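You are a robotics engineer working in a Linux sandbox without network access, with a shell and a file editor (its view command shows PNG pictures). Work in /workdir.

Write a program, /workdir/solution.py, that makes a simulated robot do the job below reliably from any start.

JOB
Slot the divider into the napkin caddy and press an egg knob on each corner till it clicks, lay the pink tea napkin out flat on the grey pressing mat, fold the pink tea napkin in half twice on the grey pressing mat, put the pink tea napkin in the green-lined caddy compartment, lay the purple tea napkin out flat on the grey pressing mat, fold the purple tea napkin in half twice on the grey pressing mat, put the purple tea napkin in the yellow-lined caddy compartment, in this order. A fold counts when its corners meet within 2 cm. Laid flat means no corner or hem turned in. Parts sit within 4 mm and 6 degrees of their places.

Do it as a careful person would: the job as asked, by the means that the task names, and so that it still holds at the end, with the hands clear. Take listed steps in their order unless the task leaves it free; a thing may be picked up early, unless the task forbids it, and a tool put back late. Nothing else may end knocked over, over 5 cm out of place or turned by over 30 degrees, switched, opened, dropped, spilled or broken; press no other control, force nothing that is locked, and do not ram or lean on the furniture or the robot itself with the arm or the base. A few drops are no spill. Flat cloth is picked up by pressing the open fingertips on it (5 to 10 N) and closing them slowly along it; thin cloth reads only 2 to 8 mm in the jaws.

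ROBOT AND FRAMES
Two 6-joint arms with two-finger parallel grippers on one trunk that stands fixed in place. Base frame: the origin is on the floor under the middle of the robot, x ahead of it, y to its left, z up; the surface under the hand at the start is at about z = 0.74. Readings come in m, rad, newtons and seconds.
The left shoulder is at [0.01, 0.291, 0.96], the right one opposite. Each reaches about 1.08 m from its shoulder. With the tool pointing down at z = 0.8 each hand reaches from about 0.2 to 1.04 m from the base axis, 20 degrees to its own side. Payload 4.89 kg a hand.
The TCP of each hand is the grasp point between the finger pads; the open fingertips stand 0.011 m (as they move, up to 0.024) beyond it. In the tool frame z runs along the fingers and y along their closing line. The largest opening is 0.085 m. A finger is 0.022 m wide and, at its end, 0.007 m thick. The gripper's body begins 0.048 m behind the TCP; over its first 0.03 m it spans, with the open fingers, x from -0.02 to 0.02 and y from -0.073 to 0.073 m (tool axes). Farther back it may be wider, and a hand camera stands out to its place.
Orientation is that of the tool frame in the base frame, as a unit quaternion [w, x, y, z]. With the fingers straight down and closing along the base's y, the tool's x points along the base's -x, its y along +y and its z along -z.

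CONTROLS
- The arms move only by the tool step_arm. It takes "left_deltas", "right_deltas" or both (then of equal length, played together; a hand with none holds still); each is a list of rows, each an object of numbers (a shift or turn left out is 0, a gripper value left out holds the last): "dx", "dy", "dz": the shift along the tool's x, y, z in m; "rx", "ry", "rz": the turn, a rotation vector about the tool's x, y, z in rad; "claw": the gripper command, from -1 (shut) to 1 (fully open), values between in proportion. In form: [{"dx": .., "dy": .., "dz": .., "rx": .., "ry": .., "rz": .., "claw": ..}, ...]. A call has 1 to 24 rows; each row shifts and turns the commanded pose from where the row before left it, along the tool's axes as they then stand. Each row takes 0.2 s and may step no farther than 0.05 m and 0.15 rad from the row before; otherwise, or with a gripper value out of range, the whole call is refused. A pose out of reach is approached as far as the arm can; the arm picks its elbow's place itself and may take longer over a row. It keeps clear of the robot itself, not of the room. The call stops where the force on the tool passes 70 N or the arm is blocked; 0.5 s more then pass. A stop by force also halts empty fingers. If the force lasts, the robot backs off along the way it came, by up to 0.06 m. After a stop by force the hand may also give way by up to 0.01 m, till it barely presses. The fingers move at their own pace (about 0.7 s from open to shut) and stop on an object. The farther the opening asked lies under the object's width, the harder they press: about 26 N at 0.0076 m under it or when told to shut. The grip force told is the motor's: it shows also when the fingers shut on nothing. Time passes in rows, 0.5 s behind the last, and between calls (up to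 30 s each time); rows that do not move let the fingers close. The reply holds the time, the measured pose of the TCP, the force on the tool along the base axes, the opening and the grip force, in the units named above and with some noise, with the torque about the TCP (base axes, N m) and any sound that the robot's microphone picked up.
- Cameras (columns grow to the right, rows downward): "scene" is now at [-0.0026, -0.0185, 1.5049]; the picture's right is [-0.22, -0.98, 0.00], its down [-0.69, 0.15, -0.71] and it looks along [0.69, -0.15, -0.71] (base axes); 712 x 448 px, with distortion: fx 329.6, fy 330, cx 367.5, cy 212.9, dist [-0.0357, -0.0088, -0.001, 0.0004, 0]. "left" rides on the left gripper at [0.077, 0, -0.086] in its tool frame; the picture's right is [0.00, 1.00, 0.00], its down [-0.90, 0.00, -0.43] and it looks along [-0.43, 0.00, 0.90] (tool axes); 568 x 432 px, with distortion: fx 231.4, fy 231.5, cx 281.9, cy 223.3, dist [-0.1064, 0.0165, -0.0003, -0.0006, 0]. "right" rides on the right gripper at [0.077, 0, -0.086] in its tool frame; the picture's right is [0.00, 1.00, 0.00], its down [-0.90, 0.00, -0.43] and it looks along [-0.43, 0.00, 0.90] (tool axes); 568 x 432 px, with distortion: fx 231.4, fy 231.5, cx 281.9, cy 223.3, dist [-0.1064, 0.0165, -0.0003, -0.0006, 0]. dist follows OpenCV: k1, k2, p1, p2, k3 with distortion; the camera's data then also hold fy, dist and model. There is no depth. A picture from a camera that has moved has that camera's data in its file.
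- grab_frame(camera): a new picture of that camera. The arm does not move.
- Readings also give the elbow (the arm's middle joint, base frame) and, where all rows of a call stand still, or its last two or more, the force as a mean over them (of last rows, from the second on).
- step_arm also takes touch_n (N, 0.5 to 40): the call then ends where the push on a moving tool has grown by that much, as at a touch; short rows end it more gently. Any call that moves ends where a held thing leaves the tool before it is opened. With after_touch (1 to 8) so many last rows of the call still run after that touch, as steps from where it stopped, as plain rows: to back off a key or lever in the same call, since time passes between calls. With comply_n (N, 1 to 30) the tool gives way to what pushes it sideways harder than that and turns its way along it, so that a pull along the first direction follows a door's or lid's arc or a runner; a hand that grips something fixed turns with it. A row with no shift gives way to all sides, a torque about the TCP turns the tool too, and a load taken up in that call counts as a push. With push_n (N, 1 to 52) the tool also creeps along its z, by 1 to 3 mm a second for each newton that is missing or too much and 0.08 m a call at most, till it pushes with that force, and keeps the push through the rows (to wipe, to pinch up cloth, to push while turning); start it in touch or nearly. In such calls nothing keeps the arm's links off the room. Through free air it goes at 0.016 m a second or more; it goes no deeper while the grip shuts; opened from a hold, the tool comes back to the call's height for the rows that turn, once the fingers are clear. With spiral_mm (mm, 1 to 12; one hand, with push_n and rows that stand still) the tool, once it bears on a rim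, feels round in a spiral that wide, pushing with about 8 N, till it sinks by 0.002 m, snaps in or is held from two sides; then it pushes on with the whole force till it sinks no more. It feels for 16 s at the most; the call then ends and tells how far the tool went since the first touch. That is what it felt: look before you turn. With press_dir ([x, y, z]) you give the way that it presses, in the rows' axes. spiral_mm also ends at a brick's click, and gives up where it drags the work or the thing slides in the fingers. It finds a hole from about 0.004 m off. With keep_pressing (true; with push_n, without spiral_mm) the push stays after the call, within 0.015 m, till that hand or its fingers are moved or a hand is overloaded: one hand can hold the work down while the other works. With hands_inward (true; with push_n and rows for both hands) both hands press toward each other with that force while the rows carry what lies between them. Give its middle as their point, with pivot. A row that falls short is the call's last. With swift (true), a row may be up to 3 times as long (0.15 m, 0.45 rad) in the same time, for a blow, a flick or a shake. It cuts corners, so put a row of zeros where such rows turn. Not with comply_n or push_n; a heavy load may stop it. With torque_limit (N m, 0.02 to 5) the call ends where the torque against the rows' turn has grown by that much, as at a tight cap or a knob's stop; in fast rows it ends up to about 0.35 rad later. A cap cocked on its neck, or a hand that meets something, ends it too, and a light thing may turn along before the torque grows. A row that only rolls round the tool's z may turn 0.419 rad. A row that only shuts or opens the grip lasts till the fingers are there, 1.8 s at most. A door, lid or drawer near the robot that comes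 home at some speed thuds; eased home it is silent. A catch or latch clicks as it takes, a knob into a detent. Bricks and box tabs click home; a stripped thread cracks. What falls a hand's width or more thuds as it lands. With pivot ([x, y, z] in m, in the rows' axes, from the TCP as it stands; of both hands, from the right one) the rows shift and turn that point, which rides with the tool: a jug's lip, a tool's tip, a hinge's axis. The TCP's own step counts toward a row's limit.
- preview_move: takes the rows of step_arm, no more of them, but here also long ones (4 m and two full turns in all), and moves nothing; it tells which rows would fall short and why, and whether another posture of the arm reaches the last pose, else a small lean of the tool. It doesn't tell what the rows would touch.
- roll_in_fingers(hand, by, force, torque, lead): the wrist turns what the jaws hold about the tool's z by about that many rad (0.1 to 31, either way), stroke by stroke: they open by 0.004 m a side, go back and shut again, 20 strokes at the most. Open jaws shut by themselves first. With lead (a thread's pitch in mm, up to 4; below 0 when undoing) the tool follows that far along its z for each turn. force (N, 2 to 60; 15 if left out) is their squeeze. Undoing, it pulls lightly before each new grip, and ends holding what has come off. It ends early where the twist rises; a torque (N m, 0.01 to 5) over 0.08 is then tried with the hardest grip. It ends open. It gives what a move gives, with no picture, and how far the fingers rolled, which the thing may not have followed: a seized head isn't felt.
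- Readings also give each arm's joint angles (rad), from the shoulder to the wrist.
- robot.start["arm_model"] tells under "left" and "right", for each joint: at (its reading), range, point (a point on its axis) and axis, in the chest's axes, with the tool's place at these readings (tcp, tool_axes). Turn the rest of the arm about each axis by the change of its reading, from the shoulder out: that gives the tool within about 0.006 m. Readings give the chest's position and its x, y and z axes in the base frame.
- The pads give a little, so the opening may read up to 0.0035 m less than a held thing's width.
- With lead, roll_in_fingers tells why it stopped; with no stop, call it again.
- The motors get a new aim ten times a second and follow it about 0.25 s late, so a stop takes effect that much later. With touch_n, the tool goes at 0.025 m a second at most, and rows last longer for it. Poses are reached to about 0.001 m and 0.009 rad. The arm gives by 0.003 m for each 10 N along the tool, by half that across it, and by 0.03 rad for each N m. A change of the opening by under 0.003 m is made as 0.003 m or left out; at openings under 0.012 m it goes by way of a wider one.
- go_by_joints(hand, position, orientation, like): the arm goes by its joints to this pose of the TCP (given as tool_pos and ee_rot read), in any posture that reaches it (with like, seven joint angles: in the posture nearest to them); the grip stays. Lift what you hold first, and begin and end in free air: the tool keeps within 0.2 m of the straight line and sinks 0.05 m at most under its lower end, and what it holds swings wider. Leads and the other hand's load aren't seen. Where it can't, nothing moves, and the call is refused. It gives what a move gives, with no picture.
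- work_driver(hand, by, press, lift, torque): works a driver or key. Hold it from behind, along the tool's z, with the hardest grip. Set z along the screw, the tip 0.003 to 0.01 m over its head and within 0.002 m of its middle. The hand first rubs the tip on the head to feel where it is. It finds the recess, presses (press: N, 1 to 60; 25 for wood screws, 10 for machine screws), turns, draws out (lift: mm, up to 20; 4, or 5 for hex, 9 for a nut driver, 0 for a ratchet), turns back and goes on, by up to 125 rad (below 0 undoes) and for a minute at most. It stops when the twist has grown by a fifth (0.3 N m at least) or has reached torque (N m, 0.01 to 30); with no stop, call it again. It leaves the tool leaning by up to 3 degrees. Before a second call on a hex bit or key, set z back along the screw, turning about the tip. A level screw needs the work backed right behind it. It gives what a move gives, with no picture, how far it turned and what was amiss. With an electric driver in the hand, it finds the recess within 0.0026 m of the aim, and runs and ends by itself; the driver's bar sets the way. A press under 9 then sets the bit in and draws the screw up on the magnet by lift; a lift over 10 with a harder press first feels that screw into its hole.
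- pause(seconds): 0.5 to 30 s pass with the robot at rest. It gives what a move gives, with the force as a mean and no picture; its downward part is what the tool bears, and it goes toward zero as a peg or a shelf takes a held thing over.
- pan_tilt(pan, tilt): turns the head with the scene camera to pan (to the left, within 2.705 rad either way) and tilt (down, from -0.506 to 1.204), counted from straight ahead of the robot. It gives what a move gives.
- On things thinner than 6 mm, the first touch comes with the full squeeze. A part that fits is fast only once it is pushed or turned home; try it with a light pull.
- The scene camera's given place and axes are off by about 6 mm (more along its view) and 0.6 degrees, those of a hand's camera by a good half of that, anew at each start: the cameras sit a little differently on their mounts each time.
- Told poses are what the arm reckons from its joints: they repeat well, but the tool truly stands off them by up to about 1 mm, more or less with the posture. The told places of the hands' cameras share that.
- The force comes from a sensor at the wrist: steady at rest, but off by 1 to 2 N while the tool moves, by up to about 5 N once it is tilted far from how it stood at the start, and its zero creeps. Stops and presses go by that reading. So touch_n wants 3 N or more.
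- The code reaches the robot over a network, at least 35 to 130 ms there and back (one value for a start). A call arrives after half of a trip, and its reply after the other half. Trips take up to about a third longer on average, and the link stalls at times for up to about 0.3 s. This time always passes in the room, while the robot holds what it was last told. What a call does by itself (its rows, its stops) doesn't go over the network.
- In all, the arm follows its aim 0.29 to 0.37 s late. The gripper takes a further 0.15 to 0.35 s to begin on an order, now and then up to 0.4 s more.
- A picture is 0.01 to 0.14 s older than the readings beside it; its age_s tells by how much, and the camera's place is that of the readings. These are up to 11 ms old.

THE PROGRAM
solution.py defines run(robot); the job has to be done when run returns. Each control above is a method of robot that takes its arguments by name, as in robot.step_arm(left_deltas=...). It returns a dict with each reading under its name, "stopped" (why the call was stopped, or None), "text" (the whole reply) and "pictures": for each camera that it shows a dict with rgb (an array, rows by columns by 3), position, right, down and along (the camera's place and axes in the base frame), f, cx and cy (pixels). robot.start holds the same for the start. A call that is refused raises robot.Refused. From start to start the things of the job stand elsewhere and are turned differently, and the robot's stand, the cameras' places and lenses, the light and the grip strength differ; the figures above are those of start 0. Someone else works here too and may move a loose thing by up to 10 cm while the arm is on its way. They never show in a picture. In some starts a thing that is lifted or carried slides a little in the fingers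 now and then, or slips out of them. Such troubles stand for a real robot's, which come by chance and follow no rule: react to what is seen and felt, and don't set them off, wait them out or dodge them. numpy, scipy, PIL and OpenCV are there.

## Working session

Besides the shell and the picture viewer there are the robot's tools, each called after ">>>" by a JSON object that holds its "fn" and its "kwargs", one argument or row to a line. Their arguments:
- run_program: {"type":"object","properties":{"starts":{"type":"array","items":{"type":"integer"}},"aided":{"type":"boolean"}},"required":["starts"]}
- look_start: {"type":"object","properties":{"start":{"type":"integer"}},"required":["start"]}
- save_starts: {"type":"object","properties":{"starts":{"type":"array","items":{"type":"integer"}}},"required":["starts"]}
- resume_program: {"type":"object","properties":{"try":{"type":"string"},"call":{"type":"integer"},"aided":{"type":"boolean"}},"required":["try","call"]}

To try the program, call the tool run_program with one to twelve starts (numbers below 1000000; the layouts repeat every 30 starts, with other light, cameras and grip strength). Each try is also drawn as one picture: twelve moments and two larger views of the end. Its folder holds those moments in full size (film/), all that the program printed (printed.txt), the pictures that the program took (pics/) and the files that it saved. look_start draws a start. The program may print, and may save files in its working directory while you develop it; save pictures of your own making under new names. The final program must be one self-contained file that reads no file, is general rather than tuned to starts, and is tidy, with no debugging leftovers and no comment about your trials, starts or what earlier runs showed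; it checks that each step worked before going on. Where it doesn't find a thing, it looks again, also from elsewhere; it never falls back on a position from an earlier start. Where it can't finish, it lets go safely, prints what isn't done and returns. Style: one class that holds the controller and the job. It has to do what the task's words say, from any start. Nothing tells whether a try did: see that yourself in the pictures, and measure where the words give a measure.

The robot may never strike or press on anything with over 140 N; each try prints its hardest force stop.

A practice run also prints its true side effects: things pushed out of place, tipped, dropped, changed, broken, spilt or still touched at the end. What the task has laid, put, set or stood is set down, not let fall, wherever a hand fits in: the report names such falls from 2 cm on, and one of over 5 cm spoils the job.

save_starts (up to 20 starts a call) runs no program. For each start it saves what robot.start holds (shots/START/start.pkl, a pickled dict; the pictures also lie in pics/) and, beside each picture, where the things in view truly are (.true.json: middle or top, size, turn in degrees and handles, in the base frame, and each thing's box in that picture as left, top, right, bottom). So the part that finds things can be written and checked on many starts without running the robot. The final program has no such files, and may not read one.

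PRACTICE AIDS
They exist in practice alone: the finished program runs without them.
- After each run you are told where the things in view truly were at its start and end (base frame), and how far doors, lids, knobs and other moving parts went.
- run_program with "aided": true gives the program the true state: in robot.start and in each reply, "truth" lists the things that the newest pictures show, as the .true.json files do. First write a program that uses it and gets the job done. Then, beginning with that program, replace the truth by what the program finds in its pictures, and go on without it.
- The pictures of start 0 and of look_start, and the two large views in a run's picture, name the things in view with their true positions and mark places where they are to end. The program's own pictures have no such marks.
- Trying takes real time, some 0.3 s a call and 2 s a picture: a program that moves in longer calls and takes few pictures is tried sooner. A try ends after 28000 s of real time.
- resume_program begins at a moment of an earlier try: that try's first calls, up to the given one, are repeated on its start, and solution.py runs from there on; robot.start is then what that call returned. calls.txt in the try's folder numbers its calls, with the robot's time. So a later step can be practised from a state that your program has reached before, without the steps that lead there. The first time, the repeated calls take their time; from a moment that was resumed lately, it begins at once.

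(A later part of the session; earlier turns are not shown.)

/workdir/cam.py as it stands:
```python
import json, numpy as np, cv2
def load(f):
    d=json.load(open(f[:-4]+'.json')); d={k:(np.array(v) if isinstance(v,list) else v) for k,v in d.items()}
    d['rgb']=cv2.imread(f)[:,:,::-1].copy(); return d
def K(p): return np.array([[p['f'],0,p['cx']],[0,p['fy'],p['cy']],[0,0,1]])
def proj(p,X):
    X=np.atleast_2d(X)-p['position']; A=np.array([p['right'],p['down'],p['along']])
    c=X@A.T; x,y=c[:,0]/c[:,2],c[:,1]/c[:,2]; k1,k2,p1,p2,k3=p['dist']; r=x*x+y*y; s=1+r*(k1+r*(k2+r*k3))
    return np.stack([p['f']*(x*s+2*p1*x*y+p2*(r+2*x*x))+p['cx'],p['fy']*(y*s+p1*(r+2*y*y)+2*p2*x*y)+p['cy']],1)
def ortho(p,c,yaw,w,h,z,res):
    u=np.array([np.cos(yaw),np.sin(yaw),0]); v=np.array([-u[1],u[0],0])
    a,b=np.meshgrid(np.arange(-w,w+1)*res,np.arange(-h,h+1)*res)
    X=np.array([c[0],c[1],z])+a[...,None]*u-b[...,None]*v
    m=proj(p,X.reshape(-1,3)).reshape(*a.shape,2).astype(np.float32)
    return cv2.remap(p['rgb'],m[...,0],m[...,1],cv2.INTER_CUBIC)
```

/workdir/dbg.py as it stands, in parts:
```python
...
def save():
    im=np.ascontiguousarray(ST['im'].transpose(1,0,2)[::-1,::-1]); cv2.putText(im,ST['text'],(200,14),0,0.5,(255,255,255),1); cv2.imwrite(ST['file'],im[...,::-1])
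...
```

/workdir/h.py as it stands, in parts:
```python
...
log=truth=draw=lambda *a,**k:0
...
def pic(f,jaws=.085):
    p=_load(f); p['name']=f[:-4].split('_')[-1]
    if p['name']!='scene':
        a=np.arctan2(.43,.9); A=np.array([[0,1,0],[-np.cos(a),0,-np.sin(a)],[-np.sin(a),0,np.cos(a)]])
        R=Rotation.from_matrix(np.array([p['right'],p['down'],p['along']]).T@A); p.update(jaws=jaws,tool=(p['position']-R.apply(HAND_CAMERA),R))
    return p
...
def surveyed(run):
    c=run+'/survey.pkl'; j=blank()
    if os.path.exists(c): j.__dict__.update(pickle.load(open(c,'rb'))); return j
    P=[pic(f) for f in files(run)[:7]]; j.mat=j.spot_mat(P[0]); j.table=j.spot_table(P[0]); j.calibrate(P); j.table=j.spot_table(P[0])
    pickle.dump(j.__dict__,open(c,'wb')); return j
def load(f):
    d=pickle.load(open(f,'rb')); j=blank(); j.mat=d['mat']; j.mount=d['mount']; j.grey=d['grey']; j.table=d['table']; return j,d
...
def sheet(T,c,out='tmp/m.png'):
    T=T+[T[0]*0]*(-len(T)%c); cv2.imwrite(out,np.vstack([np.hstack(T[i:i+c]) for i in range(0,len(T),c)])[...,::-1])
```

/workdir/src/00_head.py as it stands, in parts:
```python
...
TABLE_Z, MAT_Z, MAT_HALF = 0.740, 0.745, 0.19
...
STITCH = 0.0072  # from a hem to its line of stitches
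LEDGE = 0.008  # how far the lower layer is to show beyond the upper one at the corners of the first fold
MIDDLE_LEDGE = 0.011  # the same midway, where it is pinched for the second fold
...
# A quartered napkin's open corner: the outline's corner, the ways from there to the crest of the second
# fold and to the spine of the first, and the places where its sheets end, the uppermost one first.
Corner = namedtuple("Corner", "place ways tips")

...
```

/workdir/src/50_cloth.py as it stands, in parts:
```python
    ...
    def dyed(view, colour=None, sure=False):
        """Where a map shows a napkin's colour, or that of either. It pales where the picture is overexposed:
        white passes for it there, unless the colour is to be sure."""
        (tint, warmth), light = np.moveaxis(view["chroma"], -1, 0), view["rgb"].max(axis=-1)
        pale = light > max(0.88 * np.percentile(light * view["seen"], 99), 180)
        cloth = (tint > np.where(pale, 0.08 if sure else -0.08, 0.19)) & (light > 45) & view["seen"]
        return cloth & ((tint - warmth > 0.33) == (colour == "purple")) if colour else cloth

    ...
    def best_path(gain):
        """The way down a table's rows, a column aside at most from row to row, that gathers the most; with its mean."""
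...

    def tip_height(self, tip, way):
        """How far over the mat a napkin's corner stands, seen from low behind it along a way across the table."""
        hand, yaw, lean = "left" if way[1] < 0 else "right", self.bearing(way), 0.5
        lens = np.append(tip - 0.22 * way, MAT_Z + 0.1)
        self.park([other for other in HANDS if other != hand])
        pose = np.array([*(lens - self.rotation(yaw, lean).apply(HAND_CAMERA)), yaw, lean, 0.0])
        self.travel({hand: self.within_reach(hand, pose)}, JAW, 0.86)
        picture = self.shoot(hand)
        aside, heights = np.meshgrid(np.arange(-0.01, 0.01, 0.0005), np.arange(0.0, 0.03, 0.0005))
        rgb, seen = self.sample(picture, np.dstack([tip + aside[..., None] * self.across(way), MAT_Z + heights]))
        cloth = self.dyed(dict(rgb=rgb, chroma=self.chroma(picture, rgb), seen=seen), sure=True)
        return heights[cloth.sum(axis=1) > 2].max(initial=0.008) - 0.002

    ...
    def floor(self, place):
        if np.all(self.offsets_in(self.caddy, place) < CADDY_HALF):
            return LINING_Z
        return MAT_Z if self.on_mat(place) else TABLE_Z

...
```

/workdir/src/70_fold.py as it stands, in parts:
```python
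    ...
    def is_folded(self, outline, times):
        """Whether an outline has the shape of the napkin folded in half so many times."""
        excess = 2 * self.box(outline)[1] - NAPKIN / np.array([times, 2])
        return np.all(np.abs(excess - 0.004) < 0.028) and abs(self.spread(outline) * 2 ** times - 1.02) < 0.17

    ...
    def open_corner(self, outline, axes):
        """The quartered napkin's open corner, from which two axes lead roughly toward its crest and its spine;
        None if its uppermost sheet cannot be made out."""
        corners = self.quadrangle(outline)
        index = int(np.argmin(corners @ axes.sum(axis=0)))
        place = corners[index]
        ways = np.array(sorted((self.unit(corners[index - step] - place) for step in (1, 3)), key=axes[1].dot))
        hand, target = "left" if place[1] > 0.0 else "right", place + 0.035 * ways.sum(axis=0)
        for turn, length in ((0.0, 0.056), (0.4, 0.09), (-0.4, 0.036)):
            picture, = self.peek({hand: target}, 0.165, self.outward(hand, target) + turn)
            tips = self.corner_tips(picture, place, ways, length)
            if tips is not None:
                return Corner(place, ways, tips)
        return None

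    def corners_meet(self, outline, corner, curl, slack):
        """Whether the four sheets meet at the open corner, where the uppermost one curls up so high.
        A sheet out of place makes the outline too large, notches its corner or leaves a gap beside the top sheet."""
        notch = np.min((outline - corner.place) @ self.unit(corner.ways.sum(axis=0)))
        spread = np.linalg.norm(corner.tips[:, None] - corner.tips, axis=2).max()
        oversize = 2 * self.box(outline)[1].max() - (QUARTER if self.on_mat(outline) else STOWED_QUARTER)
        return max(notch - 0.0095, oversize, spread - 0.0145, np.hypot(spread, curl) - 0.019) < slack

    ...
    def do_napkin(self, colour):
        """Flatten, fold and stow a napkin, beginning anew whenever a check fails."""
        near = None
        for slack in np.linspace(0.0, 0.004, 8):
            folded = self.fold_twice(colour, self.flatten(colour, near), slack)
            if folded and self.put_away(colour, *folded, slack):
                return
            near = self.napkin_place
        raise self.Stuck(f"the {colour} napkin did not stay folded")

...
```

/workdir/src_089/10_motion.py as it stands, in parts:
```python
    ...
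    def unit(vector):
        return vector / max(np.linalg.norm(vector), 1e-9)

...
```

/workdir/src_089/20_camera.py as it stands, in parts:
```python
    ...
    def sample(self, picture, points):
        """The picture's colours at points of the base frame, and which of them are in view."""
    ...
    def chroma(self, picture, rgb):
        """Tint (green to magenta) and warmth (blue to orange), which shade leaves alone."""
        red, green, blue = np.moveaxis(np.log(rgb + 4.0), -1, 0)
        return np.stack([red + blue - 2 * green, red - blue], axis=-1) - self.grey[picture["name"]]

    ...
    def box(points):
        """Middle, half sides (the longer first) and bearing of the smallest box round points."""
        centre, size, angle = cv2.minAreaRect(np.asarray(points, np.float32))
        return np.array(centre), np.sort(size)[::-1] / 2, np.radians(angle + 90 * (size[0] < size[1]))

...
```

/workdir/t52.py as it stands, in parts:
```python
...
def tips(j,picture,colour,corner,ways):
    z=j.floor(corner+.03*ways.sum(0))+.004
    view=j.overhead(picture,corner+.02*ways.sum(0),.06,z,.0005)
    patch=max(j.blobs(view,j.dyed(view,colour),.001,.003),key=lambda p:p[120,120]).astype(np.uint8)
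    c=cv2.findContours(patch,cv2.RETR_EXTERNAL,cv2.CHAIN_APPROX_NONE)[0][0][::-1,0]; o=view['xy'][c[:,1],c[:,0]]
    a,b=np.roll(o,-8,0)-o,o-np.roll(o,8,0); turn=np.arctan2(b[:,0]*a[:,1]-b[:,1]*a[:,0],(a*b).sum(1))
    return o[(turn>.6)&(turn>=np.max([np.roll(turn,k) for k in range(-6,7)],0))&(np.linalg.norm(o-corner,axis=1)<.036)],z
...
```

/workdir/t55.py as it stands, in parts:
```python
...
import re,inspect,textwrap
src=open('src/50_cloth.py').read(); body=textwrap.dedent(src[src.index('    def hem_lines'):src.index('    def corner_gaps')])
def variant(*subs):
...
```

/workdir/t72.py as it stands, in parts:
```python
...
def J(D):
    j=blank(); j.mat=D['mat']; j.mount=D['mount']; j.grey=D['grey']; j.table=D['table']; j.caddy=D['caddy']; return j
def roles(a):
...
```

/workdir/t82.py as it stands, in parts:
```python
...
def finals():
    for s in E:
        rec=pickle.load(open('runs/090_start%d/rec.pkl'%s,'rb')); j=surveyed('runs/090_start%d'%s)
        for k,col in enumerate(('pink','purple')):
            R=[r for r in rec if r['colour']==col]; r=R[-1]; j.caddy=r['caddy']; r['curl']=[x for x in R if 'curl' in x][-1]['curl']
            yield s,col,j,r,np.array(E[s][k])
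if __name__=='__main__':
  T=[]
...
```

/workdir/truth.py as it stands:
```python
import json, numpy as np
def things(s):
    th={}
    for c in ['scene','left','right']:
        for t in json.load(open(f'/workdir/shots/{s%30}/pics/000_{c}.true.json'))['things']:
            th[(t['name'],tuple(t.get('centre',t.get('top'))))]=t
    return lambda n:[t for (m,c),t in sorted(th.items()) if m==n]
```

```bash
cd /workdir && cat > t84.py <<'E'
from h import *
def patch(j,p,place,ways,z):
    g=np.arange(-.012,.045,.00025); P=place+g[:,None,None]*ways[0]+g[:,None]*ways[1]
    rgb,seen=j.sample(p,np.insert(P,2,z,axis=-1)); return np.ascontiguousarray(np.clip(rgb,0,255).astype(np.uint8))
def upright(j,p,place,ways):
    out=[]
    for inward,along in (ways,ways[::-1]):
        runs,offsets=np.arange(0.0,0.04,0.0005),np.arange(-0.005,0.035,0.0005)
        points=place+runs[:,None,None]*along+offsets[:,None]*inward
        rgb,seen=j.sample(p,np.insert(points,2,j.floor(place)+0.002,axis=-1))
        rgb=cv2.GaussianBlur(rgb,(0,0),0.6,sigmaY=1.0)
        cloth=j.dyed(dict(rgb=rgb,chroma=j.chroma(p,rgb),seen=seen))
        light=np.log(rgb.sum(axis=-1)+12)
        ridge=(light-np.maximum(np.roll(light,3,1),np.roll(light,-3,1)))*(np.roll(cloth,4,1)&np.roll(cloth,-4,1))
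        ridge[:,:4]=0; ridge[:,-4:]=0
        out.append(max(j.best_path(10*ridge[k:k+24])[1]/10 for k in range(0,56,8)))
    return out
if __name__=='__main__':
  T=[]
  for s in range(200,212):
    rec=pickle.load(open('runs/090_start%d/rec.pkl'%s,'rb')); j=surveyed('runs/090_start%d'%s); o=[]
    for k,r in enumerate(rec):
        j.caddy=r['caddy']; place,ways,tips=r['corner']; p=pic(r['file']); u=upright(j,p,place,ways)
        last=k==len(rec)-1 or rec[k+1]['colour']!=r['colour']
        o.append('%s%d,%d%s'%('c' if r['stowed'] else ' |m',100*u[0],100*u[1],' END' if last else ''))
        if max(u)>.03:
            im=patch(j,p,place,ways,j.floor(place)+.003); cv2.putText(im,'%d.%d %s %d,%d'%(s,k,'c' if r['stowed'] else 'm',100*u[0],100*u[1]),(4,14),0,.45,(255,255,0),1); T.append((max(u),im))
    print(s,' '.join(o))
  T.sort(key=lambda t:-t[0]); sheet([t[1] for t in T][:42],7)
E
time python3 t84.py
```

```text
200  |m3,2  |m3,5 c1,1 c1,1 END  |m5,3 c0,2 END
201  |m2,1  |m3,5 c1,1 END  |m2,1  |m9,4  |m22,3  |m27,2 c2,1 c17,4 END
202  |m2,2  |m1,10  |m3,6 c2,2 END  |m3,1 c1,1 c1,1  |m4,4 c2,27 c4,16  |m3,3 c2,1 END
203  |m9,7  |m15,4  |m2,5 c1,2 END  |m4,5  |m20,8 c17,2 END
204  |m2,1  |m2,2 c0,2 END  |m2,1 c1,1 c1,1 END
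205  |m0,0  |m2,4 c0,1 END  |m3,1 c0,1 c4,0 END
206  |m0,1 c1,0 END  |m1,1 c0,0 c0,1 END
207  |m1,2 c0,1 END  |m9,2 c1,1 END
208  |m2,2  |m1,1  |m2,0  |m17,2 c36,1 c31,1 END  |m3,24 c0,1  |m2,7 c2,0  |m3,3 c1,1 END
209  |m1,1 c1,0 END  |m2,2  |m1,7 c2,4 c2,2 END
210  |m3,2 c1,4 END  |m6,3 c1,5 END
211  |m2,4 c2,4 c2,4  |m4,8  |m4,1 c1,1 c1,1 END  |m2,1 c1,1 c1,1 END
real	0m3.580s
user	0m3.378s
sys	0m0.268s
```

View /workdir/tmp/m.png

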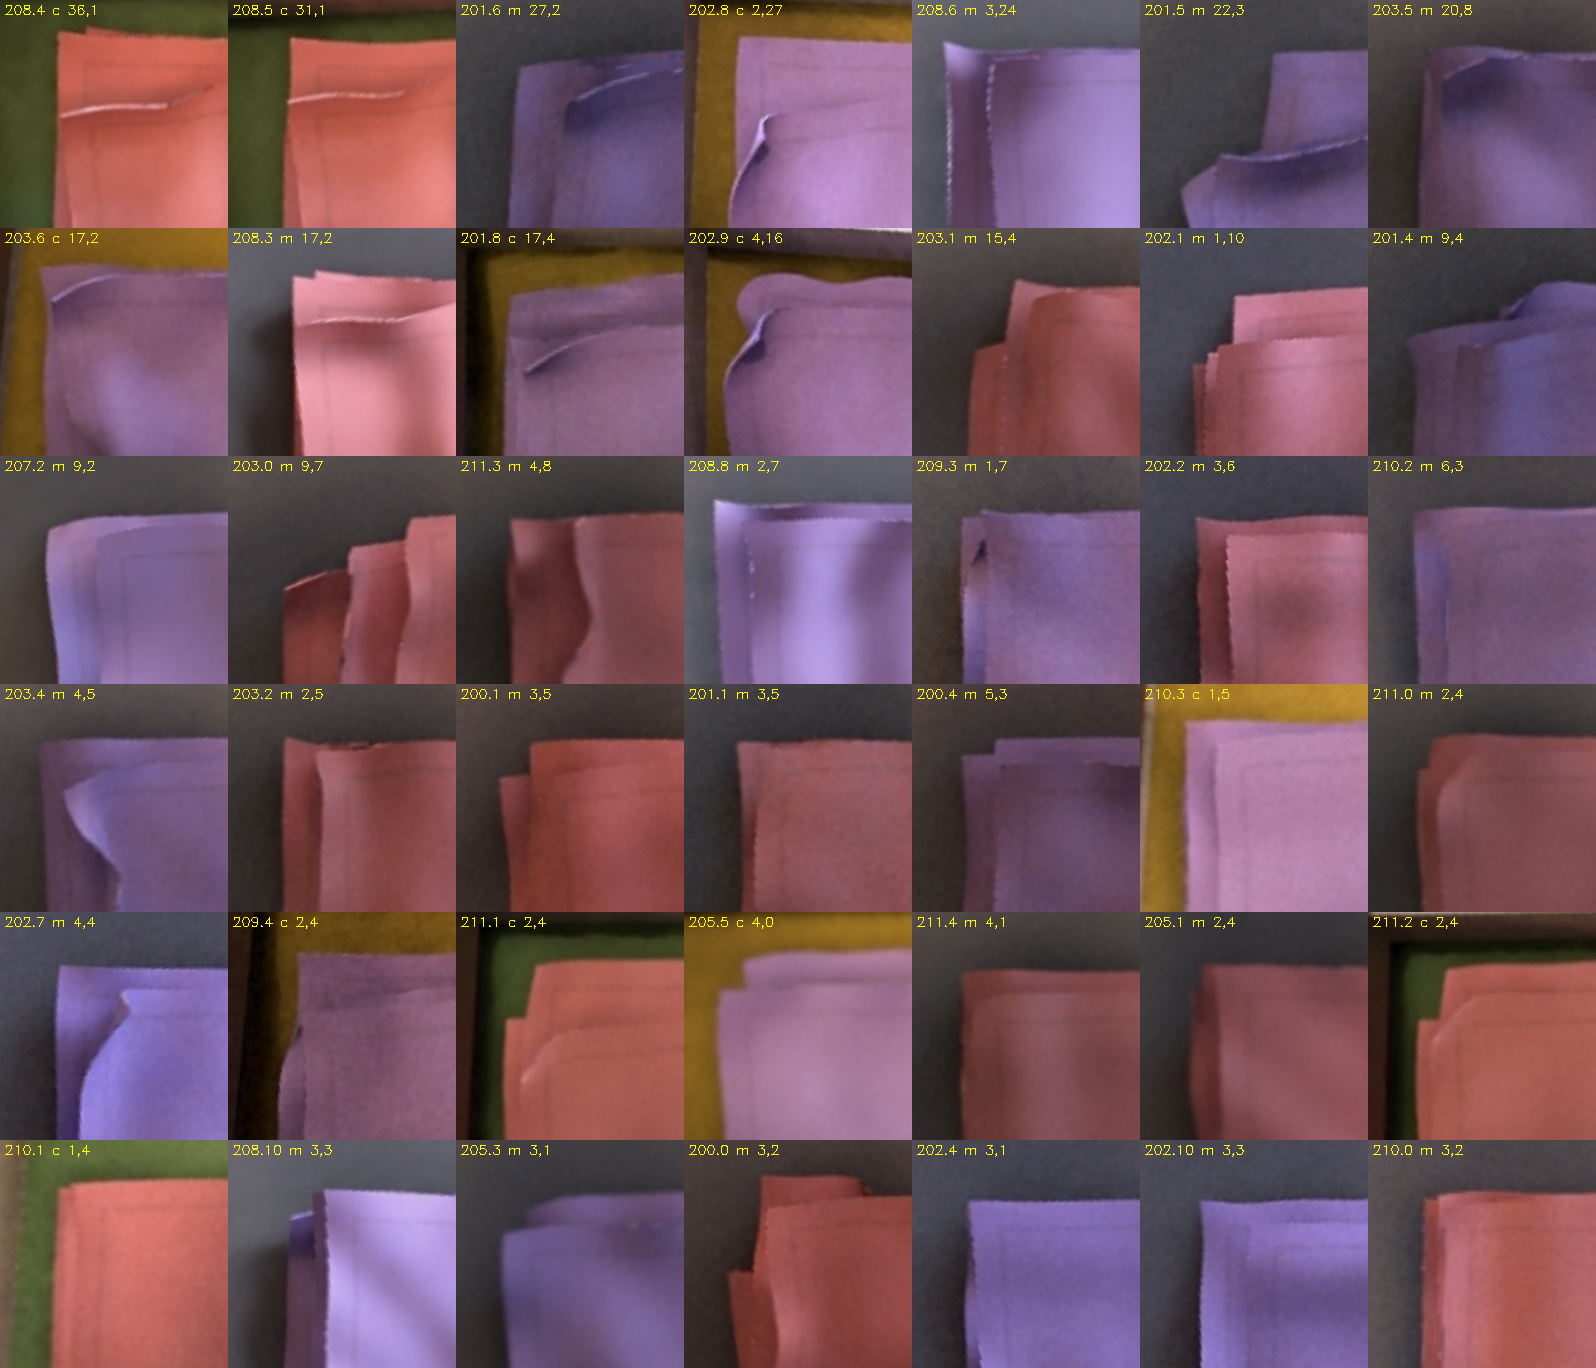

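```bash
cd /workdir && cat t72.py | head -30; sed -n 1,76p src/70_fold.py; cat src/60_flatten.py
```

```text
from h import *
A=pickle.load(open('tmp/attempts.pkl','rb'))
mm=lambda x:np.round(1000*np.asarray(x)).astype(int).tolist()
def J(D):
    j=blank(); j.mat=D['mat']; j.mount=D['mount']; j.grey=D['grey']; j.table=D['table']; j.caddy=D['caddy']; return j
def roles(a):
    C0=np.array(a['flat']['nap']['own_corners']); C1=np.array(a['square']['nap']['own_corners']); C2=np.array(a['peek2']['nap']['own_corners'])
    j=J(a['flat']); q=j.corners_of(a['flat']['outline'])
    idx=[[int(np.argmin(np.linalg.norm(C0[:,:2]-p,axis=1))) for p in row] for row in q]  # [[nl,nr],[fl,fr]]
    q2=j.corners_of(a['fold2']['outline']); c=C2[:,:2].mean(0); left=np.linalg.norm(q2[0,0]-c)<np.linalg.norm(q2[0,1]-c)
    # open corner on the right => spine on the left => turned +90: napkin's right half goes ahead = bottom
    b,t=(0,1) if left else (1,0)
    order=[idx[0][b],idx[1][b],idx[1][t],idx[0][t]]
    u=j.unit(q2[1].mean(0)-q2[0].mean(0)); v=j.across(u)*(-1 if left else 1)
    return order,C0,C1,C2,u,v,q,b
if __name__=='__main__':
  R=[]
  for a in A:
    try: order,C0,C1,C2,u,v,q,b=roles(a)
    except Exception as e: print('x',e); continue
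    if len(set(order))<4: continue
    P=C2[order]; m=np.median(P[:,:2],axis=0); F=np.linalg.norm(P[:,None]-P,axis=2).max()
    diag=[(q[r][s]-C0[order[k],:2])@(q[r][s]-q.mean((0,1)))/np.linalg.norm(q[r][s]-q.mean((0,1))) for k,(r,s) in enumerate(((0,b),(1,b),(1,1-b),(0,1-b)))]
    R.append((F,'%s F%d u%s v%s z%s | flat z%s cut%s | sq z%s'%(a['peek2']['file'][5:-4].replace('_start','/'),1000*F,mm((P[:,:2]-m)@u),mm((P[:,:2]-m)@v),mm(P[:,2]-MAT_Z),mm(C0[order,2]-MAT_Z),mm(diag),mm(C1[order,2]-MAT_Z))))
  for F,s in sorted(R): print(s.replace(', ',','))
    # -------------------------------------------------------------- folding

    def corners_of(self, outline):
        """The outline's corners as [[near left, near right], [far left, far right]]."""
        corners = self.quadrangle(outline)
        first = int(np.argmin(corners[:, 0] + np.roll(corners, -1, axis=0)[:, 0]))
        return np.roll(corners, -first, axis=0)[[[0, 1], [3, 2]]]

    def is_folded(self, outline, times):
        """Whether an outline has the shape of the napkin folded in half so many times."""
        excess = 2 * self.box(outline)[1] - NAPKIN / np.array([times, 2])
        return np.all(np.abs(excess - 0.004) < 0.028) and abs(self.spread(outline) * 2 ** times - 1.02) < 0.17

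    def fold(self, ends, stroke, choices):
        """Pinch both ends of a fold line, lift the halves off the mat and lay them down one on the other,
        the crest ahead. Returns the hand that had the first end, or None if a hand missed or lost the cloth."""
        x = np.clip(0.64, self.mat[0] - 0.02, self.mat[0] + 0.13)
        for hand, points in zip(HANDS, (ends, ends[::-1])):
            turn = self.wrap(np.pi / 2 - self.bearing(points[0] - points[1]))
            track = partial(self.drag_track, turn=turn, length=NAPKIN / 2, x=x, y=self.mat[1], tilt=CREST_TILT)
            grips = self.pair_grips(points, self.across(self.unit(points[0] - points[1])), stroke, track, choices)
            if grips and abs(turn) < 2.0:
                self.park()
                return hand if self.drag(grips, stroke, track) else None
        return None

    def fold_first(self, outline):
        """Fold the near half onto the far one, a little short of it."""
        near, far = self.corners_of(outline)
        outward = self.unit(near[0] + far[0] - near[1] - far[1])
        points = []
        for hand, start, end in zip(HANDS, near, far):
            half = (NAPKIN + np.linalg.norm(end - start)) / 4
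            middle = start + (half - LEDGE / 2 - 0.001) * self.unit(end - start)
            points.append(self.brim(outline, middle, SIDE[hand] * outward) - 0.016 * SIDE[hand] * outward)
        return self.fold(points, PINCH, LEANS)

    def square_up(self, outline):
        """Slide the halved napkin's upper layer till its corners lie just short of the lower ones; True if they meet."""
        near, far = self.corners_of(outline)
        ahead = self.across(self.unit(near[1] - near[0]))
        left, apart = self.across(ahead), np.inf
        inward = np.array([-left, left])
        for attempt in range(4):
            places = dict(zip(HANDS, near + 0.035 * inward + 0.015 * ahead))
            pictures = self.peek(places, 0.16 - 0.012 * (attempt % 2), self.bearing(ahead))
            behind, beside = np.transpose([self.corner_gaps(picture, corner, (ahead, way))
                                           for picture, corner, way in zip(pictures, near, inward)])
            if np.isnan(behind).any():
                continue
            beside = np.nan_to_num(beside)
            overshoot = np.clip(2 * (far - near) @ ahead - NAPKIN, 0.0, 0.02) * (behind < 0.002) * (attempt == 0)
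            back, aside = LEDGE - behind + overshoot, beside[0] - beside[1]
            apart = np.hypot(behind, np.maximum(beside, abs(aside))).max()
            if attempt == 3 or max(*np.abs(back), abs(aside)) < 0.004:
                break
            points = near + (np.maximum(behind, 0)[:, None] + 0.028) * ahead + 0.025 * inward - aside / 2 * left
            self.nudge(self.pair_grips(points, ahead, NUDGE), 1.1 * (np.outer(back, ahead) + aside * left))
        return apart < 0.018

    def middle_ledge(self, hem, ahead):
        """Slide the upper layer till the lower one shows a narrow ledge at a point of the hem.
        Returns the place on that ledge for a fingertip, or None."""
        left = self.across(ahead)
        for attempt in range(3):
            picture, = self.peek({"right": hem + 0.01 * ahead}, 0.15 - 0.01 * attempt, self.bearing(ahead))
            lines = np.array(self.hem_lines(picture, hem - 0.034 * left, left, ahead, 0.068))
            brim, upper = np.median(lines[:, np.r_[:9, -9:0]], axis=1)
            wanting = MIDDLE_LEDGE - (upper - brim)
            if abs(wanting) < 0.0028 or attempt == 2:
                break
            if not np.isnan(upper):
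                grips = self.lone_grip(hem + (upper + 0.02) * ahead, ahead, NUDGE)
                self.nudge(grips, [(wanting + 0.0015 * np.sign(wanting)) * ahead])
        return None if np.isnan(upper) else hem + max(upper - 0.0038, min(brim + 0.0055, upper - 0.002)) * ahead

    # ----------------------------------------------------------- flattening

    @staticmethod
    def spread(outline):
        """The outline's area as a share of the whole napkin's."""
        return cv2.contourArea(outline.astype(np.float32)) / NAPKIN ** 2

    def quadrangle(self, outline):
        """The four points, anticlockwise, at which the outline's sides would meet."""
        centre, half, bearing = self.box(outline)
        boxed = self.placed(np.array([*centre, bearing]), half * SQUARE[::-1])
        corners = []
        for index, corner in enumerate(boxed):
            lines = []
            for neighbour, other in (boxed[[index - 1, index - 3]], boxed[[index - 3, index - 1]]):
                along, inward = ((outline - corner) @ self.unit(point - corner) for point in (neighbour, other))
                side = outline[(along > 0.035) & (along < 0.11) & (inward < 0.05)]
                if len(side) < 20:
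                    return boxed
                line = cv2.fitLine(side.astype(np.float32), cv2.DIST_L1, 0, 1e-4, 1e-3)[:, 0]
                lines.append(np.append(self.across(line[:2]), self.across(line[:2]) @ line[2:]))
            corners.append(np.linalg.lstsq(np.array(lines)[:, :2], np.array(lines)[:, 2], rcond=None)[0])
        return np.array(corners)

    def flaws(self, outline):
        """Where the brim of a spread napkin falls short of its square, as (depth, point, normal), the worst first."""
        corners, flaws, worst = self.quadrangle(outline), [], []
        ways = [self.unit(corners[k + 1] - corners[k] + corners[k - 2] - corners[k - 1]) for k in (0, 1)]
        for axes in (np.array(ways), np.array(ways[::-1])):
            along, aside = np.linalg.solve(axes.T, outline.T)
            stations = np.linspace(*np.percentile(aside, [12, 88]) + [0.014, -0.014], 24)
            threads = [along[np.abs(aside - station) < 0.003] for station in stations]
            ends = np.array([(-thread.min(), thread.max()) for thread in threads])
            short = np.percentile(ends, 75, axis=0) - ends + 0.003 * np.array([-1, 1]) * axes[0, 0]
            for station, end, index in zip(stations, ends, short.argmax(axis=1)):
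                sign = 2 * index - 1
                flaws.append((NAPKIN - end.sum(), [sign * end[index], station] @ axes, sign * axes[0]))
        for corner in corners:
            diagonal = self.unit(corner - corners.mean(axis=0))
            depth = np.min((corner - outline) @ diagonal)
            (worst if depth > 0.012 else flaws).append((depth, corner - depth * diagonal, diagonal))
        for flaw in sorted(flaws, key=lambda flaw: -flaw[0]):
            if flaw[0] > 0.007 and all(np.linalg.norm(flaw[1] - other[1]) > 0.045 for other in worst):
                worst.append(flaw)
        return sorted(worst, key=lambda flaw: -flaw[0])

    def comb(self, depth, point, normal):
        """Pin the cloth with one finger and wipe outward with the other, which turns a hem or corner out."""
        depth = min(depth, 0.028)
        stroke = Stroke(LEAST_OPENING, 2 * depth + 0.028, -depth - 0.026, -0.0005, 7.0)
        grips = self.lone_grip(point, normal, stroke)
        if grips:
            self.work_jaws(grips, stroke)

    def hem_runs(self, outline):
        """Fairly straight stretches of the outline as (worth, start, end, whole). A whole hem is long and has
        square corners; else those at a square corner or at the tail, which hung lowest, are the best."""
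        kept, runs = self.vertices(outline), []
        for skip in (1, 2, 3):
            for ends in zip(kept, np.roll(kept, -skip)):
                start, end = outline[list(ends)]
                length, normal = np.linalg.norm(end - start), -self.across(self.unit(end - start))
                if not 0.085 < length < 0.32:
                    continue
                offsets = (np.roll(outline, -ends[0], axis=0)[:(ends[1] - ends[0]) % len(outline)] - start) @ normal
                hollow, bulge = -np.percentile(offsets, 20), offsets.max()
                squares = sum(abs(self.inner_angle(outline, index) - np.pi / 2) < 0.4 for index in ends)
                at_tail = min(start[0], end[0]) < outline[:, 0].min() + 0.025
                crooked = 2 * max(hollow, 0) + bulge
                likely = squares == 2 or (squares and self.spread(outline) > 0.4)
                if likely and length > 0.24 and hollow < 0.014 and bulge < 0.01 + 0.011 * squares:
                    just_held = normal[0] > 0.8
                    runs.append((0.0 if just_held else 0.3 + length + 0.05 * squares - crooked, start, end, True))
                elif bulge < 0.012 and (normal[0] < -0.4 or at_tail):
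                    worth = min(length, 0.17) + 0.05 * at_tail - 0.08 * normal[0] + 0.03 * squares - crooked
                    runs.append((worth, start, end, False))
        return runs

    def hem_plans(self, outline, stroke, flaws=()):
        """Two-handed ways to lay the napkin anew, the most promising first, as (grips, stroke, track). A plough takes
        all that lies at the brim, a pinch farther in only the uppermost layer. Flaws are ironed out best by trailing."""
        plans, depth = [], 0.04 * (stroke.anchor is None)
        flawed = self.unit(sum((flaw[0] * flaw[2] for flaw in flaws), np.zeros(2)))
        for worth, start, end, whole in self.hem_runs(outline):
            along = self.unit(end - start)
            normal, inset = -self.across(along), np.clip((np.linalg.norm(end - start) - 0.09) / 3, 0.013, 0.022)
            first, second = (self.brim(outline, point, normal) - depth * normal
                             for point in (start + inset * along, end - inset * along))
            for points, facing, cost in (((second, first), 0.0, 0.0), ((first, second), np.pi, 0.04 * whole)):
                turn = self.wrap(facing - self.bearing(normal))
                length, ahead = (NAPKIN - 0.02, 0.105) if whole else (0.39, 0.14)
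                track = partial(self.drag_track, turn=turn, length=length, x=self.mat[0] + ahead, y=self.mat[1])
                if abs(turn) < 1.85:
                    plans.append((worth - cost - 0.01 * max(turn, 0) - 0.035 * flawed @ normal, points, normal, track))
        for _, points, normal, track in sorted(plans, key=lambda plan: -plan[0]):
            grips = self.pair_grips(points, normal, stroke, track)
            if grips:
                yield grips, stroke, track

    def lone_plans(self, point, normal, stroke):
        """The way to lay the napkin with one hand that takes it at a point, if one can."""
        grips = self.lone_grip(point, normal, stroke)
        for hand in grips or ():
            y = self.mat[1] + np.clip(SIDE[hand] * 0.1 - self.mat[1], -0.06, 0.06)
            yield grips, stroke, partial(self.drag_track, turn=0.0, length=0.39, x=self.mat[0] + 0.19, y=y)

    def tip_plans(self, outline, laid):
        """One-handed ways, beside the outline's tips: the tail first if it was laid, else the farthest out."""
        def worth(index):
            stands_out = np.linalg.norm(outline[index] - outline.mean(axis=0))
            return -outline[index, 0] if laid else stands_out - 0.03 * self.inner_angle(outline, index)

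        for index in sorted(self.vertices(outline), key=worth, reverse=True):
            for way in (1, -1):
                behind, point, ahead = np.take(outline, index + 35 * way + np.array([-15, 0, 15]), axis=0, mode="wrap")
                normal = -self.across(self.unit(ahead - behind))
                yield from self.lone_plans(self.brim(outline, point, normal), normal, HEAP_PLOUGH)

    def heap_plans(self, outline):
        """One-handed ways that need no room at the brim: a pinch well inside the outline."""
        contour = outline.astype(np.float32)
        spots = np.linspace(outline.mean(axis=0), outline[::40], 4, endpoint=False).reshape(-1, 2)
        for spot in sorted(spots, key=lambda spot: -cv2.pointPolygonTest(contour, spot.tolist(), True)):
            yield from self.lone_plans(spot, None, PINCH)

    def lay_plans(self, outline, stalls, flaws):
        """All ways to lay the napkin anew, the best first; they change with the number of lays that gained nothing."""
        centre = outline.mean(axis=0)
        if self.floor(centre) == LINING_Z:
            return self.heap_plans(outline)
        laid = self.on_mat(centre)
        stroke = (HEM_PLOUGH, HEM_PLOUGH, PINCH, HEM_PLOUGH, None)[stalls] if laid else None
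        return chain(self.hem_plans(outline, stroke, flaws) if stroke else (),
                     self.tip_plans(outline, laid), self.heap_plans(outline))

    def flatten(self, colour, near=None):
        """Lay the napkin out again and again, each time by the best hem that shows, and comb out what stays
        turned in; returns its flat outline. One that was handled before is near a known place and may be doubled."""
        best, stalls = (0.0, 0) if near is None else (1.0, 1)
        missed, combed, combings = [], 0, 0
        for _ in range(32):
            outline = self.see_napkin(colour, near)
            near, spread, flaws = outline.mean(axis=0), self.spread(outline), []
            if spread > 0.88 and self.on_mat(outline):
                flaws = self.flaws(outline)
                allowed = 0.007 if not combed else 0.010 if combings < 6 else 0.012
                if spread > 0.95 and all(flaw[0] < allowed for flaw in flaws):
                    return outline
                deep = [flaw[0] for flaw in flaws if flaw[0] > 0.012]
                if combed < 3 and spread > 0.94 and len(deep) < 4 and max(deep, default=0) < 0.045:
                    for flaw in flaws[:4]:
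                        self.comb(*flaw)
                    combed, combings = combed + 1, combings + 1
                    continue
            if not missed:
                stalls = 0 if spread > min(best + 0.05, 0.85) else min(stalls + 1, 4)
            self.park()
            for grips, stroke, track in self.lay_plans(outline, stalls, flaws):
                place = np.mean([grip[0] for grip in grips.values()], axis=0)
                if sum(np.linalg.norm(place - other) < 0.025 for other in missed) < 2:
                    break
            else:
                break
            if self.drag(grips, stroke, track):
                near, missed, combed = self.mat[:2], [], 0
                best = max(best, spread) if len(grips) > 1 else 0.0
            else:
                missed.append(place)
        raise self.Stuck(f"the {colour} napkin does not lie flat")
```

```bash
cd /workdir && cat > t85.py <<'E'
from t72 import *
from t84 import upright,patch
R=[];T=[]
for a in A:
    try: order,C0,C1,C2,u,v,q,b=roles(a)
    except Exception as e: continue
    D=a['peek2']; j=J(D); o=a['fold2']['outline']; j.peek=lambda *x:[D['pic']]
    if not j.is_folded(o,2): continue
    c=j.open_corner(o,np.diag([1,1 if b else -1]))
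    P=C2[order]; F=np.linalg.norm(P[:,None]-P,axis=2).max(); Fxy=np.linalg.norm(P[:,None,:2]-P[:,:2],axis=2).max()
    if c is None: continue
    notch=np.min((o-c.place)@j.unit(c.ways.sum(0))); spread=np.linalg.norm(c.tips[:,None]-c.tips,axis=2).max()
    curl=P[:,2].max()-MAT_Z; ok=j.corners_meet(o,c,curl,0.0); ok2=j.corners_meet(o,c,curl,0.002); up_=max(upright(j,D['pic'],c.place,c.ways))
    R.append(np.r_[1000*np.r_[F,Fxy,notch,2*j.box(o)[1].max(),spread,curl],100*up_,ok,ok2])
    if ok2 and (F>.018 or up_>.09):
        im=patch(j,D['pic'],c.place,c.ways,MAT_Z+.003)
        def qq(x): k=np.linalg.solve(c.ways.T,x[:2]-c.place); return tuple(int(v) for v in ((k+.012)/.00025)[::-1])
        for k,x in enumerate(P): cv2.putText(im,str(k),qq(x),0,.4,(0,255,255),1)
        cv2.putText(im,'F%.0f z%.0f up%.0f %s'%(1000*F,1000*curl,100*up_,'ok' if ok else ''),(4,14),0,.45,(255,255,0),1); T.append((F,im))
R=np.array(R); R=R[np.argsort(R[:,0])]; np.save('tmp/f3.npy',R)
print('F Fxy notch box spread curl up ok ok2')
for r in R:
    if r[8] and (r[0]>17.5 or r[6]>8): print(' '.join('%3.0f'%x for x in r))
for k in (7,8):
  for th in (99,15,12,10,8): ok=(R[:,k]>0)&(R[:,6]<th); print(k,th,len(R),'pass',ok.sum(),'bad',(ok&(R[:,0]>20)).sum(),'>18',(ok&(R[:,0]>18)).sum())
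T.sort(key=lambda t:-t[0]); sheet([t[1] for t in T],7)
E
time python3 t85.py
```

```text
F Fxy notch box spread curl up ok ok2
  9   8   3 157   6   7   9   1   1
 10   8   2 157   7   9  21   1   1
 10  10   7 161  12   9  15   1   1
 13  12   4 160   3   7  22   1   1
 15  13   6 161   6   9  10   1   1
 15  14   8 161  10  10  10   1   1
 16  16   6 161  10  14   9   1   1
 16  16   3 158  12   8  15   1   1
 17  13   5 159   8  14  12   1   1
 18   6   5 161   4  18   4   1   1
 18  12   2 160   4  18   3   1   1
 18  11   7 159   8  16   5   1   1
 19  12   5 156  11  16   8   0   1
 19  19   7 159   6   6   3   1   1
 19  17  11 158  11   9  13   0   1
 19  15   3 155  15  12   6   0   1
 20  20   3 160   7   9   2   1   1
 20  16   4 154  11  14   6   1   1
 20  18   4 158   2  14   1   1   1
 20  18   4 156   3  16   4   1   1
 21  18   0 155   9  10   7   1   1
 21  20   3 164   9   5   6   0   1
 21  21   4 163  10   5   2   0   1
 22  18   6 162  15  14   5   0   1
 22  20   6 160   7  18  39   0   1
 23  23   8 158  15   6   2   0   1
 24  24   3 159  10   7   4   1   1
 26  26   5 163   1   7   2   0   1
 28  28   2 163  12   8   6   0   1
 31  31   5 159   8  12   3   1   1
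7 99 100 pass 56 bad 6 >18 10
7 15 100 pass 54 bad 6 >18 10
7 12 100 pass 52 bad 6 >18 10
7 10 100 pass 50 bad 6 >18 10
7 8 100 pass 47 bad 6 >18 10
8 99 100 pass 70 bad 13 >18 20
8 15 100 pass 67 bad 12 >18 19
8 12 100 pass 64 bad 12 >18 18
8 10 100 pass 62 bad 12 >18 18
8 8 100 pass 58 bad 12 >18 17
real	0m11.007s
user	0m8.513s
sys	0m2.600s
```

View /workdir/tmp/m.png

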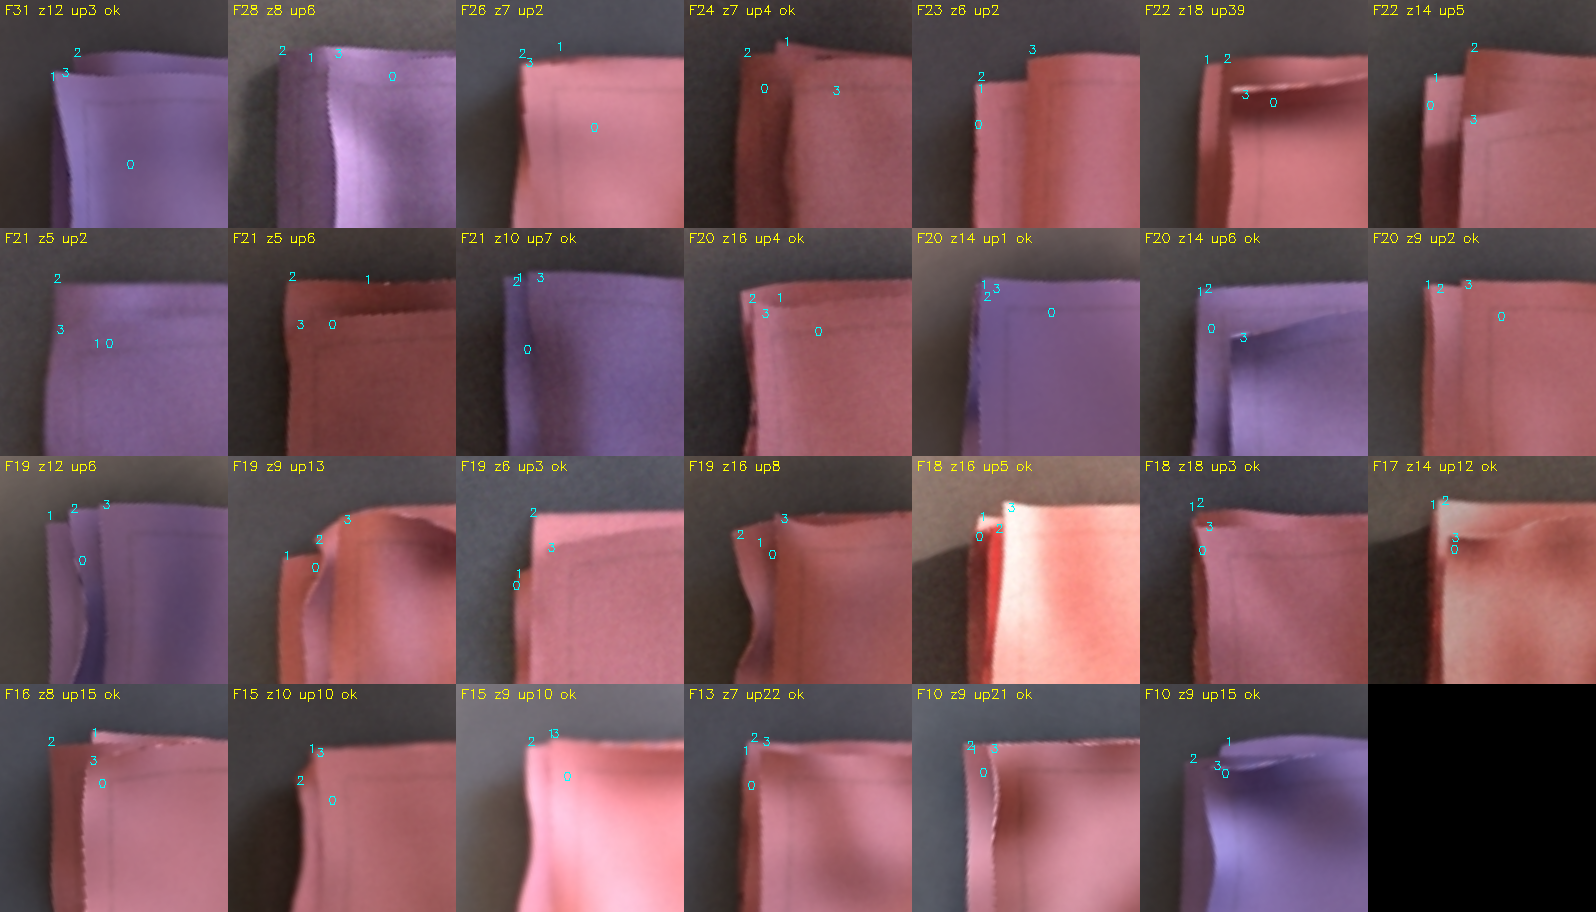

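```bash
cd /workdir && cp -r src src_090 && python3 - <<'E'
def sub(f,a,b):
    s=open(f).read(); assert s.count(a)==1,(f,a,s.count(a)); open(f,'w').write(s.replace(a,b))
sub('src/00_head.py','''# fold and to the spine of the first, and the places where its sheets end, the uppermost one first.
Corner = namedtuple("Corner", "place ways tips")''','''# fold and to the spine of the first, the places where its sheets end, the uppermost one first, and its gleam.
Corner = namedtuple("Corner", "place ways tips gleam")''')
sub('src/00_head.py','''LEDGE = 0.008  #''','''GLEAM = 0.12  # how much brighter than the cloth beside it a hem shows that stands on edge
LEDGE = 0.008  #''')
sub('src/50_cloth.py','''    def tip_height(self, tip, way):''','''    def corner_gleam(self, picture, corner, ways):
        """By what share the brightest thin line near a corner outshines the cloth on both sides of it."""
        runs, offsets, gleams = np.arange(0.0, 0.04, 0.0005), np.arange(-0.005, 0.035, 0.0005), []
        for inward, along in (ways, ways[::-1]):
            points = corner + runs[:, None, None] * along + offsets[:, None] * inward
            rgb, seen = self.sample(picture, np.insert(points, 2, self.floor(corner) + 0.002, axis=-1))
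            rgb = cv2.GaussianBlur(rgb, (0, 0), 0.6, sigmaY=1.0)
            cloth = self.dyed(dict(rgb=rgb, chroma=self.chroma(picture, rgb), seen=seen))
            light = np.log(rgb.sum(axis=-1) + 12)
            ridges = (light[:, 4:-4] - np.maximum(light[:, 1:-7], light[:, 7:-1])) * cloth[:, :-8] * cloth[:, 8:]
            gleams += [self.best_path(10 * ridges[row:row + 24])[1] / 10 for row in range(0, 56, 8)]
        return max(gleams)

    def tip_height(self, tip, way):''')
sub('src/70_fold.py','return Corner(place, ways, tips)','return Corner(place, ways, tips, self.corner_gleam(picture, place, ways))')
sub('src/70_fold.py','''        A sheet out of place makes the outline too large, notches its corner or leaves a gap beside the top sheet."""
''','''        A sheet out of place makes the outline too large, notches its corner or leaves a gap beside the top sheet;
        a hem that stands on edge gleams, and holds its corner up and away from the others."""
        if corner.gleam > GLEAM + 20 * slack:
            return False
''')
sub('src/70_fold.py','np.linspace(0.0, 0.004, 8)','np.linspace(0.0, 0.004, 10)')
E
cat > t86.py <<'E'
from h import *
from t84 import upright
d=[]
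for s in range(200,212):
    rec=pickle.load(open('runs/090_start%d/rec.pkl'%s,'rb')); j=surveyed('runs/090_start%d'%s); o=[]
    for k,r in enumerate(rec):
        j.caddy=r['caddy']; place,ways,tips=r['corner']; p=pic(r['file']); g=j.corner_gleam(p,place,ways); d.append(abs(g-max(upright(j,p,place,ways))))
        last=k==len(rec)-1 or rec[k+1]['colour']!=r['colour']
        o.append('%s%d%s'%('c' if r['stowed'] else '|m',100*g,' END' if last else ''))
    print(s,' '.join(o))
print(max(d))
E
python3 t86.py; python3 t85.py | tail -10; cat build.sh; cat tmp/e21b.py | head -30; wc -l fake.py e34.py
```

```text
200 |m3 |m5 c1 c1 END |m5 c2 END
201 |m2 |m5 c1 END |m2 |m9 |m22 |m27 c2 c17 END
202 |m2 |m10 |m6 c2 END |m3 c1 c1 |m4 c27 c16 |m3 c2 END
203 |m9 |m15 |m5 c2 END |m5 |m20 c17 END
204 |m2 |m2 c2 END |m2 c1 c1 END
205 |m0 |m4 c1 END |m3 c1 c4 END
206 |m1 c1 END |m1 c0 c1 END
207 |m2 c1 END |m9 c1 END
208 |m2 |m1 |m2 |m17 c36 c31 END |m24 c1 |m7 c2 |m3 c1 END
209 |m1 c1 END |m2 |m7 c4 c2 END
210 |m3 c4 END |m6 c5 END
211 |m4 c4 c4 |m8 |m4 c1 c1 END |m2 c1 c1 END
0.0
7 99 100 pass 52 bad 6 >18 10
7 15 100 pass 52 bad 6 >18 10
7 12 100 pass 52 bad 6 >18 10
7 10 100 pass 50 bad 6 >18 10
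7 8 100 pass 47 bad 6 >18 10
8 99 100 pass 67 bad 12 >18 19
8 15 100 pass 67 bad 12 >18 19
8 12 100 pass 64 bad 12 >18 18
8 10 100 pass 62 bad 12 >18 18
8 8 100 pass 58 bad 12 >18 17
#!/bin/bash
# build.sh            -> final program ; build.sh exp.py -> dev program
cd /workdir
if [ -z "$1" ]; then cat src/*.py > solution.py; else cat $(ls src/*.py | grep -v 99_run) dev.py dbg.py cal.py "$@" > solution.py; fi
python3 -m py_compile solution.py
def run(robot):
    r=Spy(robot); j=calibrated(Job(r),7); j.shoot('scene'); seed(robot)
    sq=np.vstack([np.linspace(a,b,300) for a,b in zip([[.5,-.2],[.8,-.2],[.8,.1],[.5,.1]],[[.8,-.2],[.8,.1],[.5,.1],[.5,-.2]])])
    h=sq*[.5,1]+[.25,0]; q=sq*[.5,.5]+[.25,0]; c=q-q.mean(0)+j.compartment('pink')[:2]
    L=[h,h,q,q,c]; j.locate_caddy=lambda:0; j.see_napkin=lambda c,n: L.pop(0); j.on_mat=lambda *a:True
    r.things=lambda n:[dict(centre=[.6,0,0],own_corners=[[.5,.1,.75],[.5,-.2,.75],[.52,-.19,.75],[.52,.11,.75]],lies_open=1,top_z=1)]
    old=j.hem_lines; G=[.015,.0,.015,.0,.007,.0,.007,0,.016,.008]+[.007]*30
    def fake(*a):
        b,u=old(*a); g=G.pop(0); return 0*b,0*b+g
    cs=j.corner_tips; j.corner_tips=lambda *a: (cs(*a),np.array([a[1]]))[1]; j.hem_lines=fake; j.blobs=lambda v,m,*a:[np.pad(np.ones((50,50),bool),20)]; j.holding=lambda h:True
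    f=j.fold_twice("pink",sq,0.); print(f is not None, j.put_away("pink",*f,0.)); j.set_down(); j.park()
  20 fake.py
   2 e34.py
  22 total
```

```bash
cd /workdir && cat > t87.py <<'E'
import numpy as np
r=np.random.default_rng(0)
def sim(S,N=40000,p0=.42):
    T=np.full(N,350.); bad=np.zeros(N)
    for n in range(2):
        todo=np.ones(N,bool)
        for k,s in enumerate(S):
            T+=todo*(330 if k==0 else 480)*np.exp(.35*r.standard_normal(N)-.06)
            ok=todo&(r.random(N)<p0+.06*s); bad+=ok*(.04+.025*s); todo&=~ok
        bad+=todo
    m=T.reshape(-1,10).max(1); return 'mean %.0f max10 median %.0f P>5500 %.2f P>6100 %.2f bad/try %.3f'%(T.mean(),np.median(m),(m>5500).mean(),(m>6100).mean(),bad.mean())
for name,S in (('lin8',np.linspace(0,4,8)),('lin10',np.linspace(0,4,10)),('quad10',4*np.linspace(0,1,10)**2),('quad8',4*np.linspace(0,1,8)**2)): print(name,sim(S))
E
python3 t87.py
python3 - <<'E'
import numpy as np
R=np.load('/workdir/tmp/f3.npy'); R=R[R[:,6]<12]
t=dict(notch=R[:,2]-9.5,box=R[:,3]-162.5,spread=R[:,4]-14.5,hyp=np.hypot(R[:,4],R[:,5])-19)
for k in t:
    o=np.max([t[x] for x in t if x!=k],axis=0)<0
    for lo,hi in ((-2,0),(0,2),(2,4)):
        m=o&(t[k]>=lo)&(t[k]<hi); print(k,lo,hi,np.round(R[m,0]).astype(int).tolist())
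E
```

```text
lin8 mean 2151 max10 median 3882 P>5500 0.06 P>6100 0.02 bad/try 0.117
lin10 mean 2191 max10 median 3981 P>5500 0.09 P>6100 0.04 bad/try 0.108
quad10 mean 2277 max10 median 4270 P>5500 0.15 P>6100 0.06 bad/try 0.092
quad8 mean 2238 max10 median 4153 P>5500 0.10 P>6100 0.04 bad/try 0.102
notch -2 0 [12, 15, 16]
notch 0 2 []
notch 2 4 []
box -2 0 [12, 13, 14, 14, 14, 14, 15, 15, 15, 16, 16, 18]
box 0 2 [11, 13, 16, 21, 21, 26, 28]
box 2 4 [20, 26]
spread -2 0 [14, 16]
spread 0 2 [16, 23]
spread 2 4 []
hyp -2 0 [14, 16, 16, 16, 17, 18, 18, 18, 20]
hyp 0 2 [19]
hyp 2 4 [23]
```

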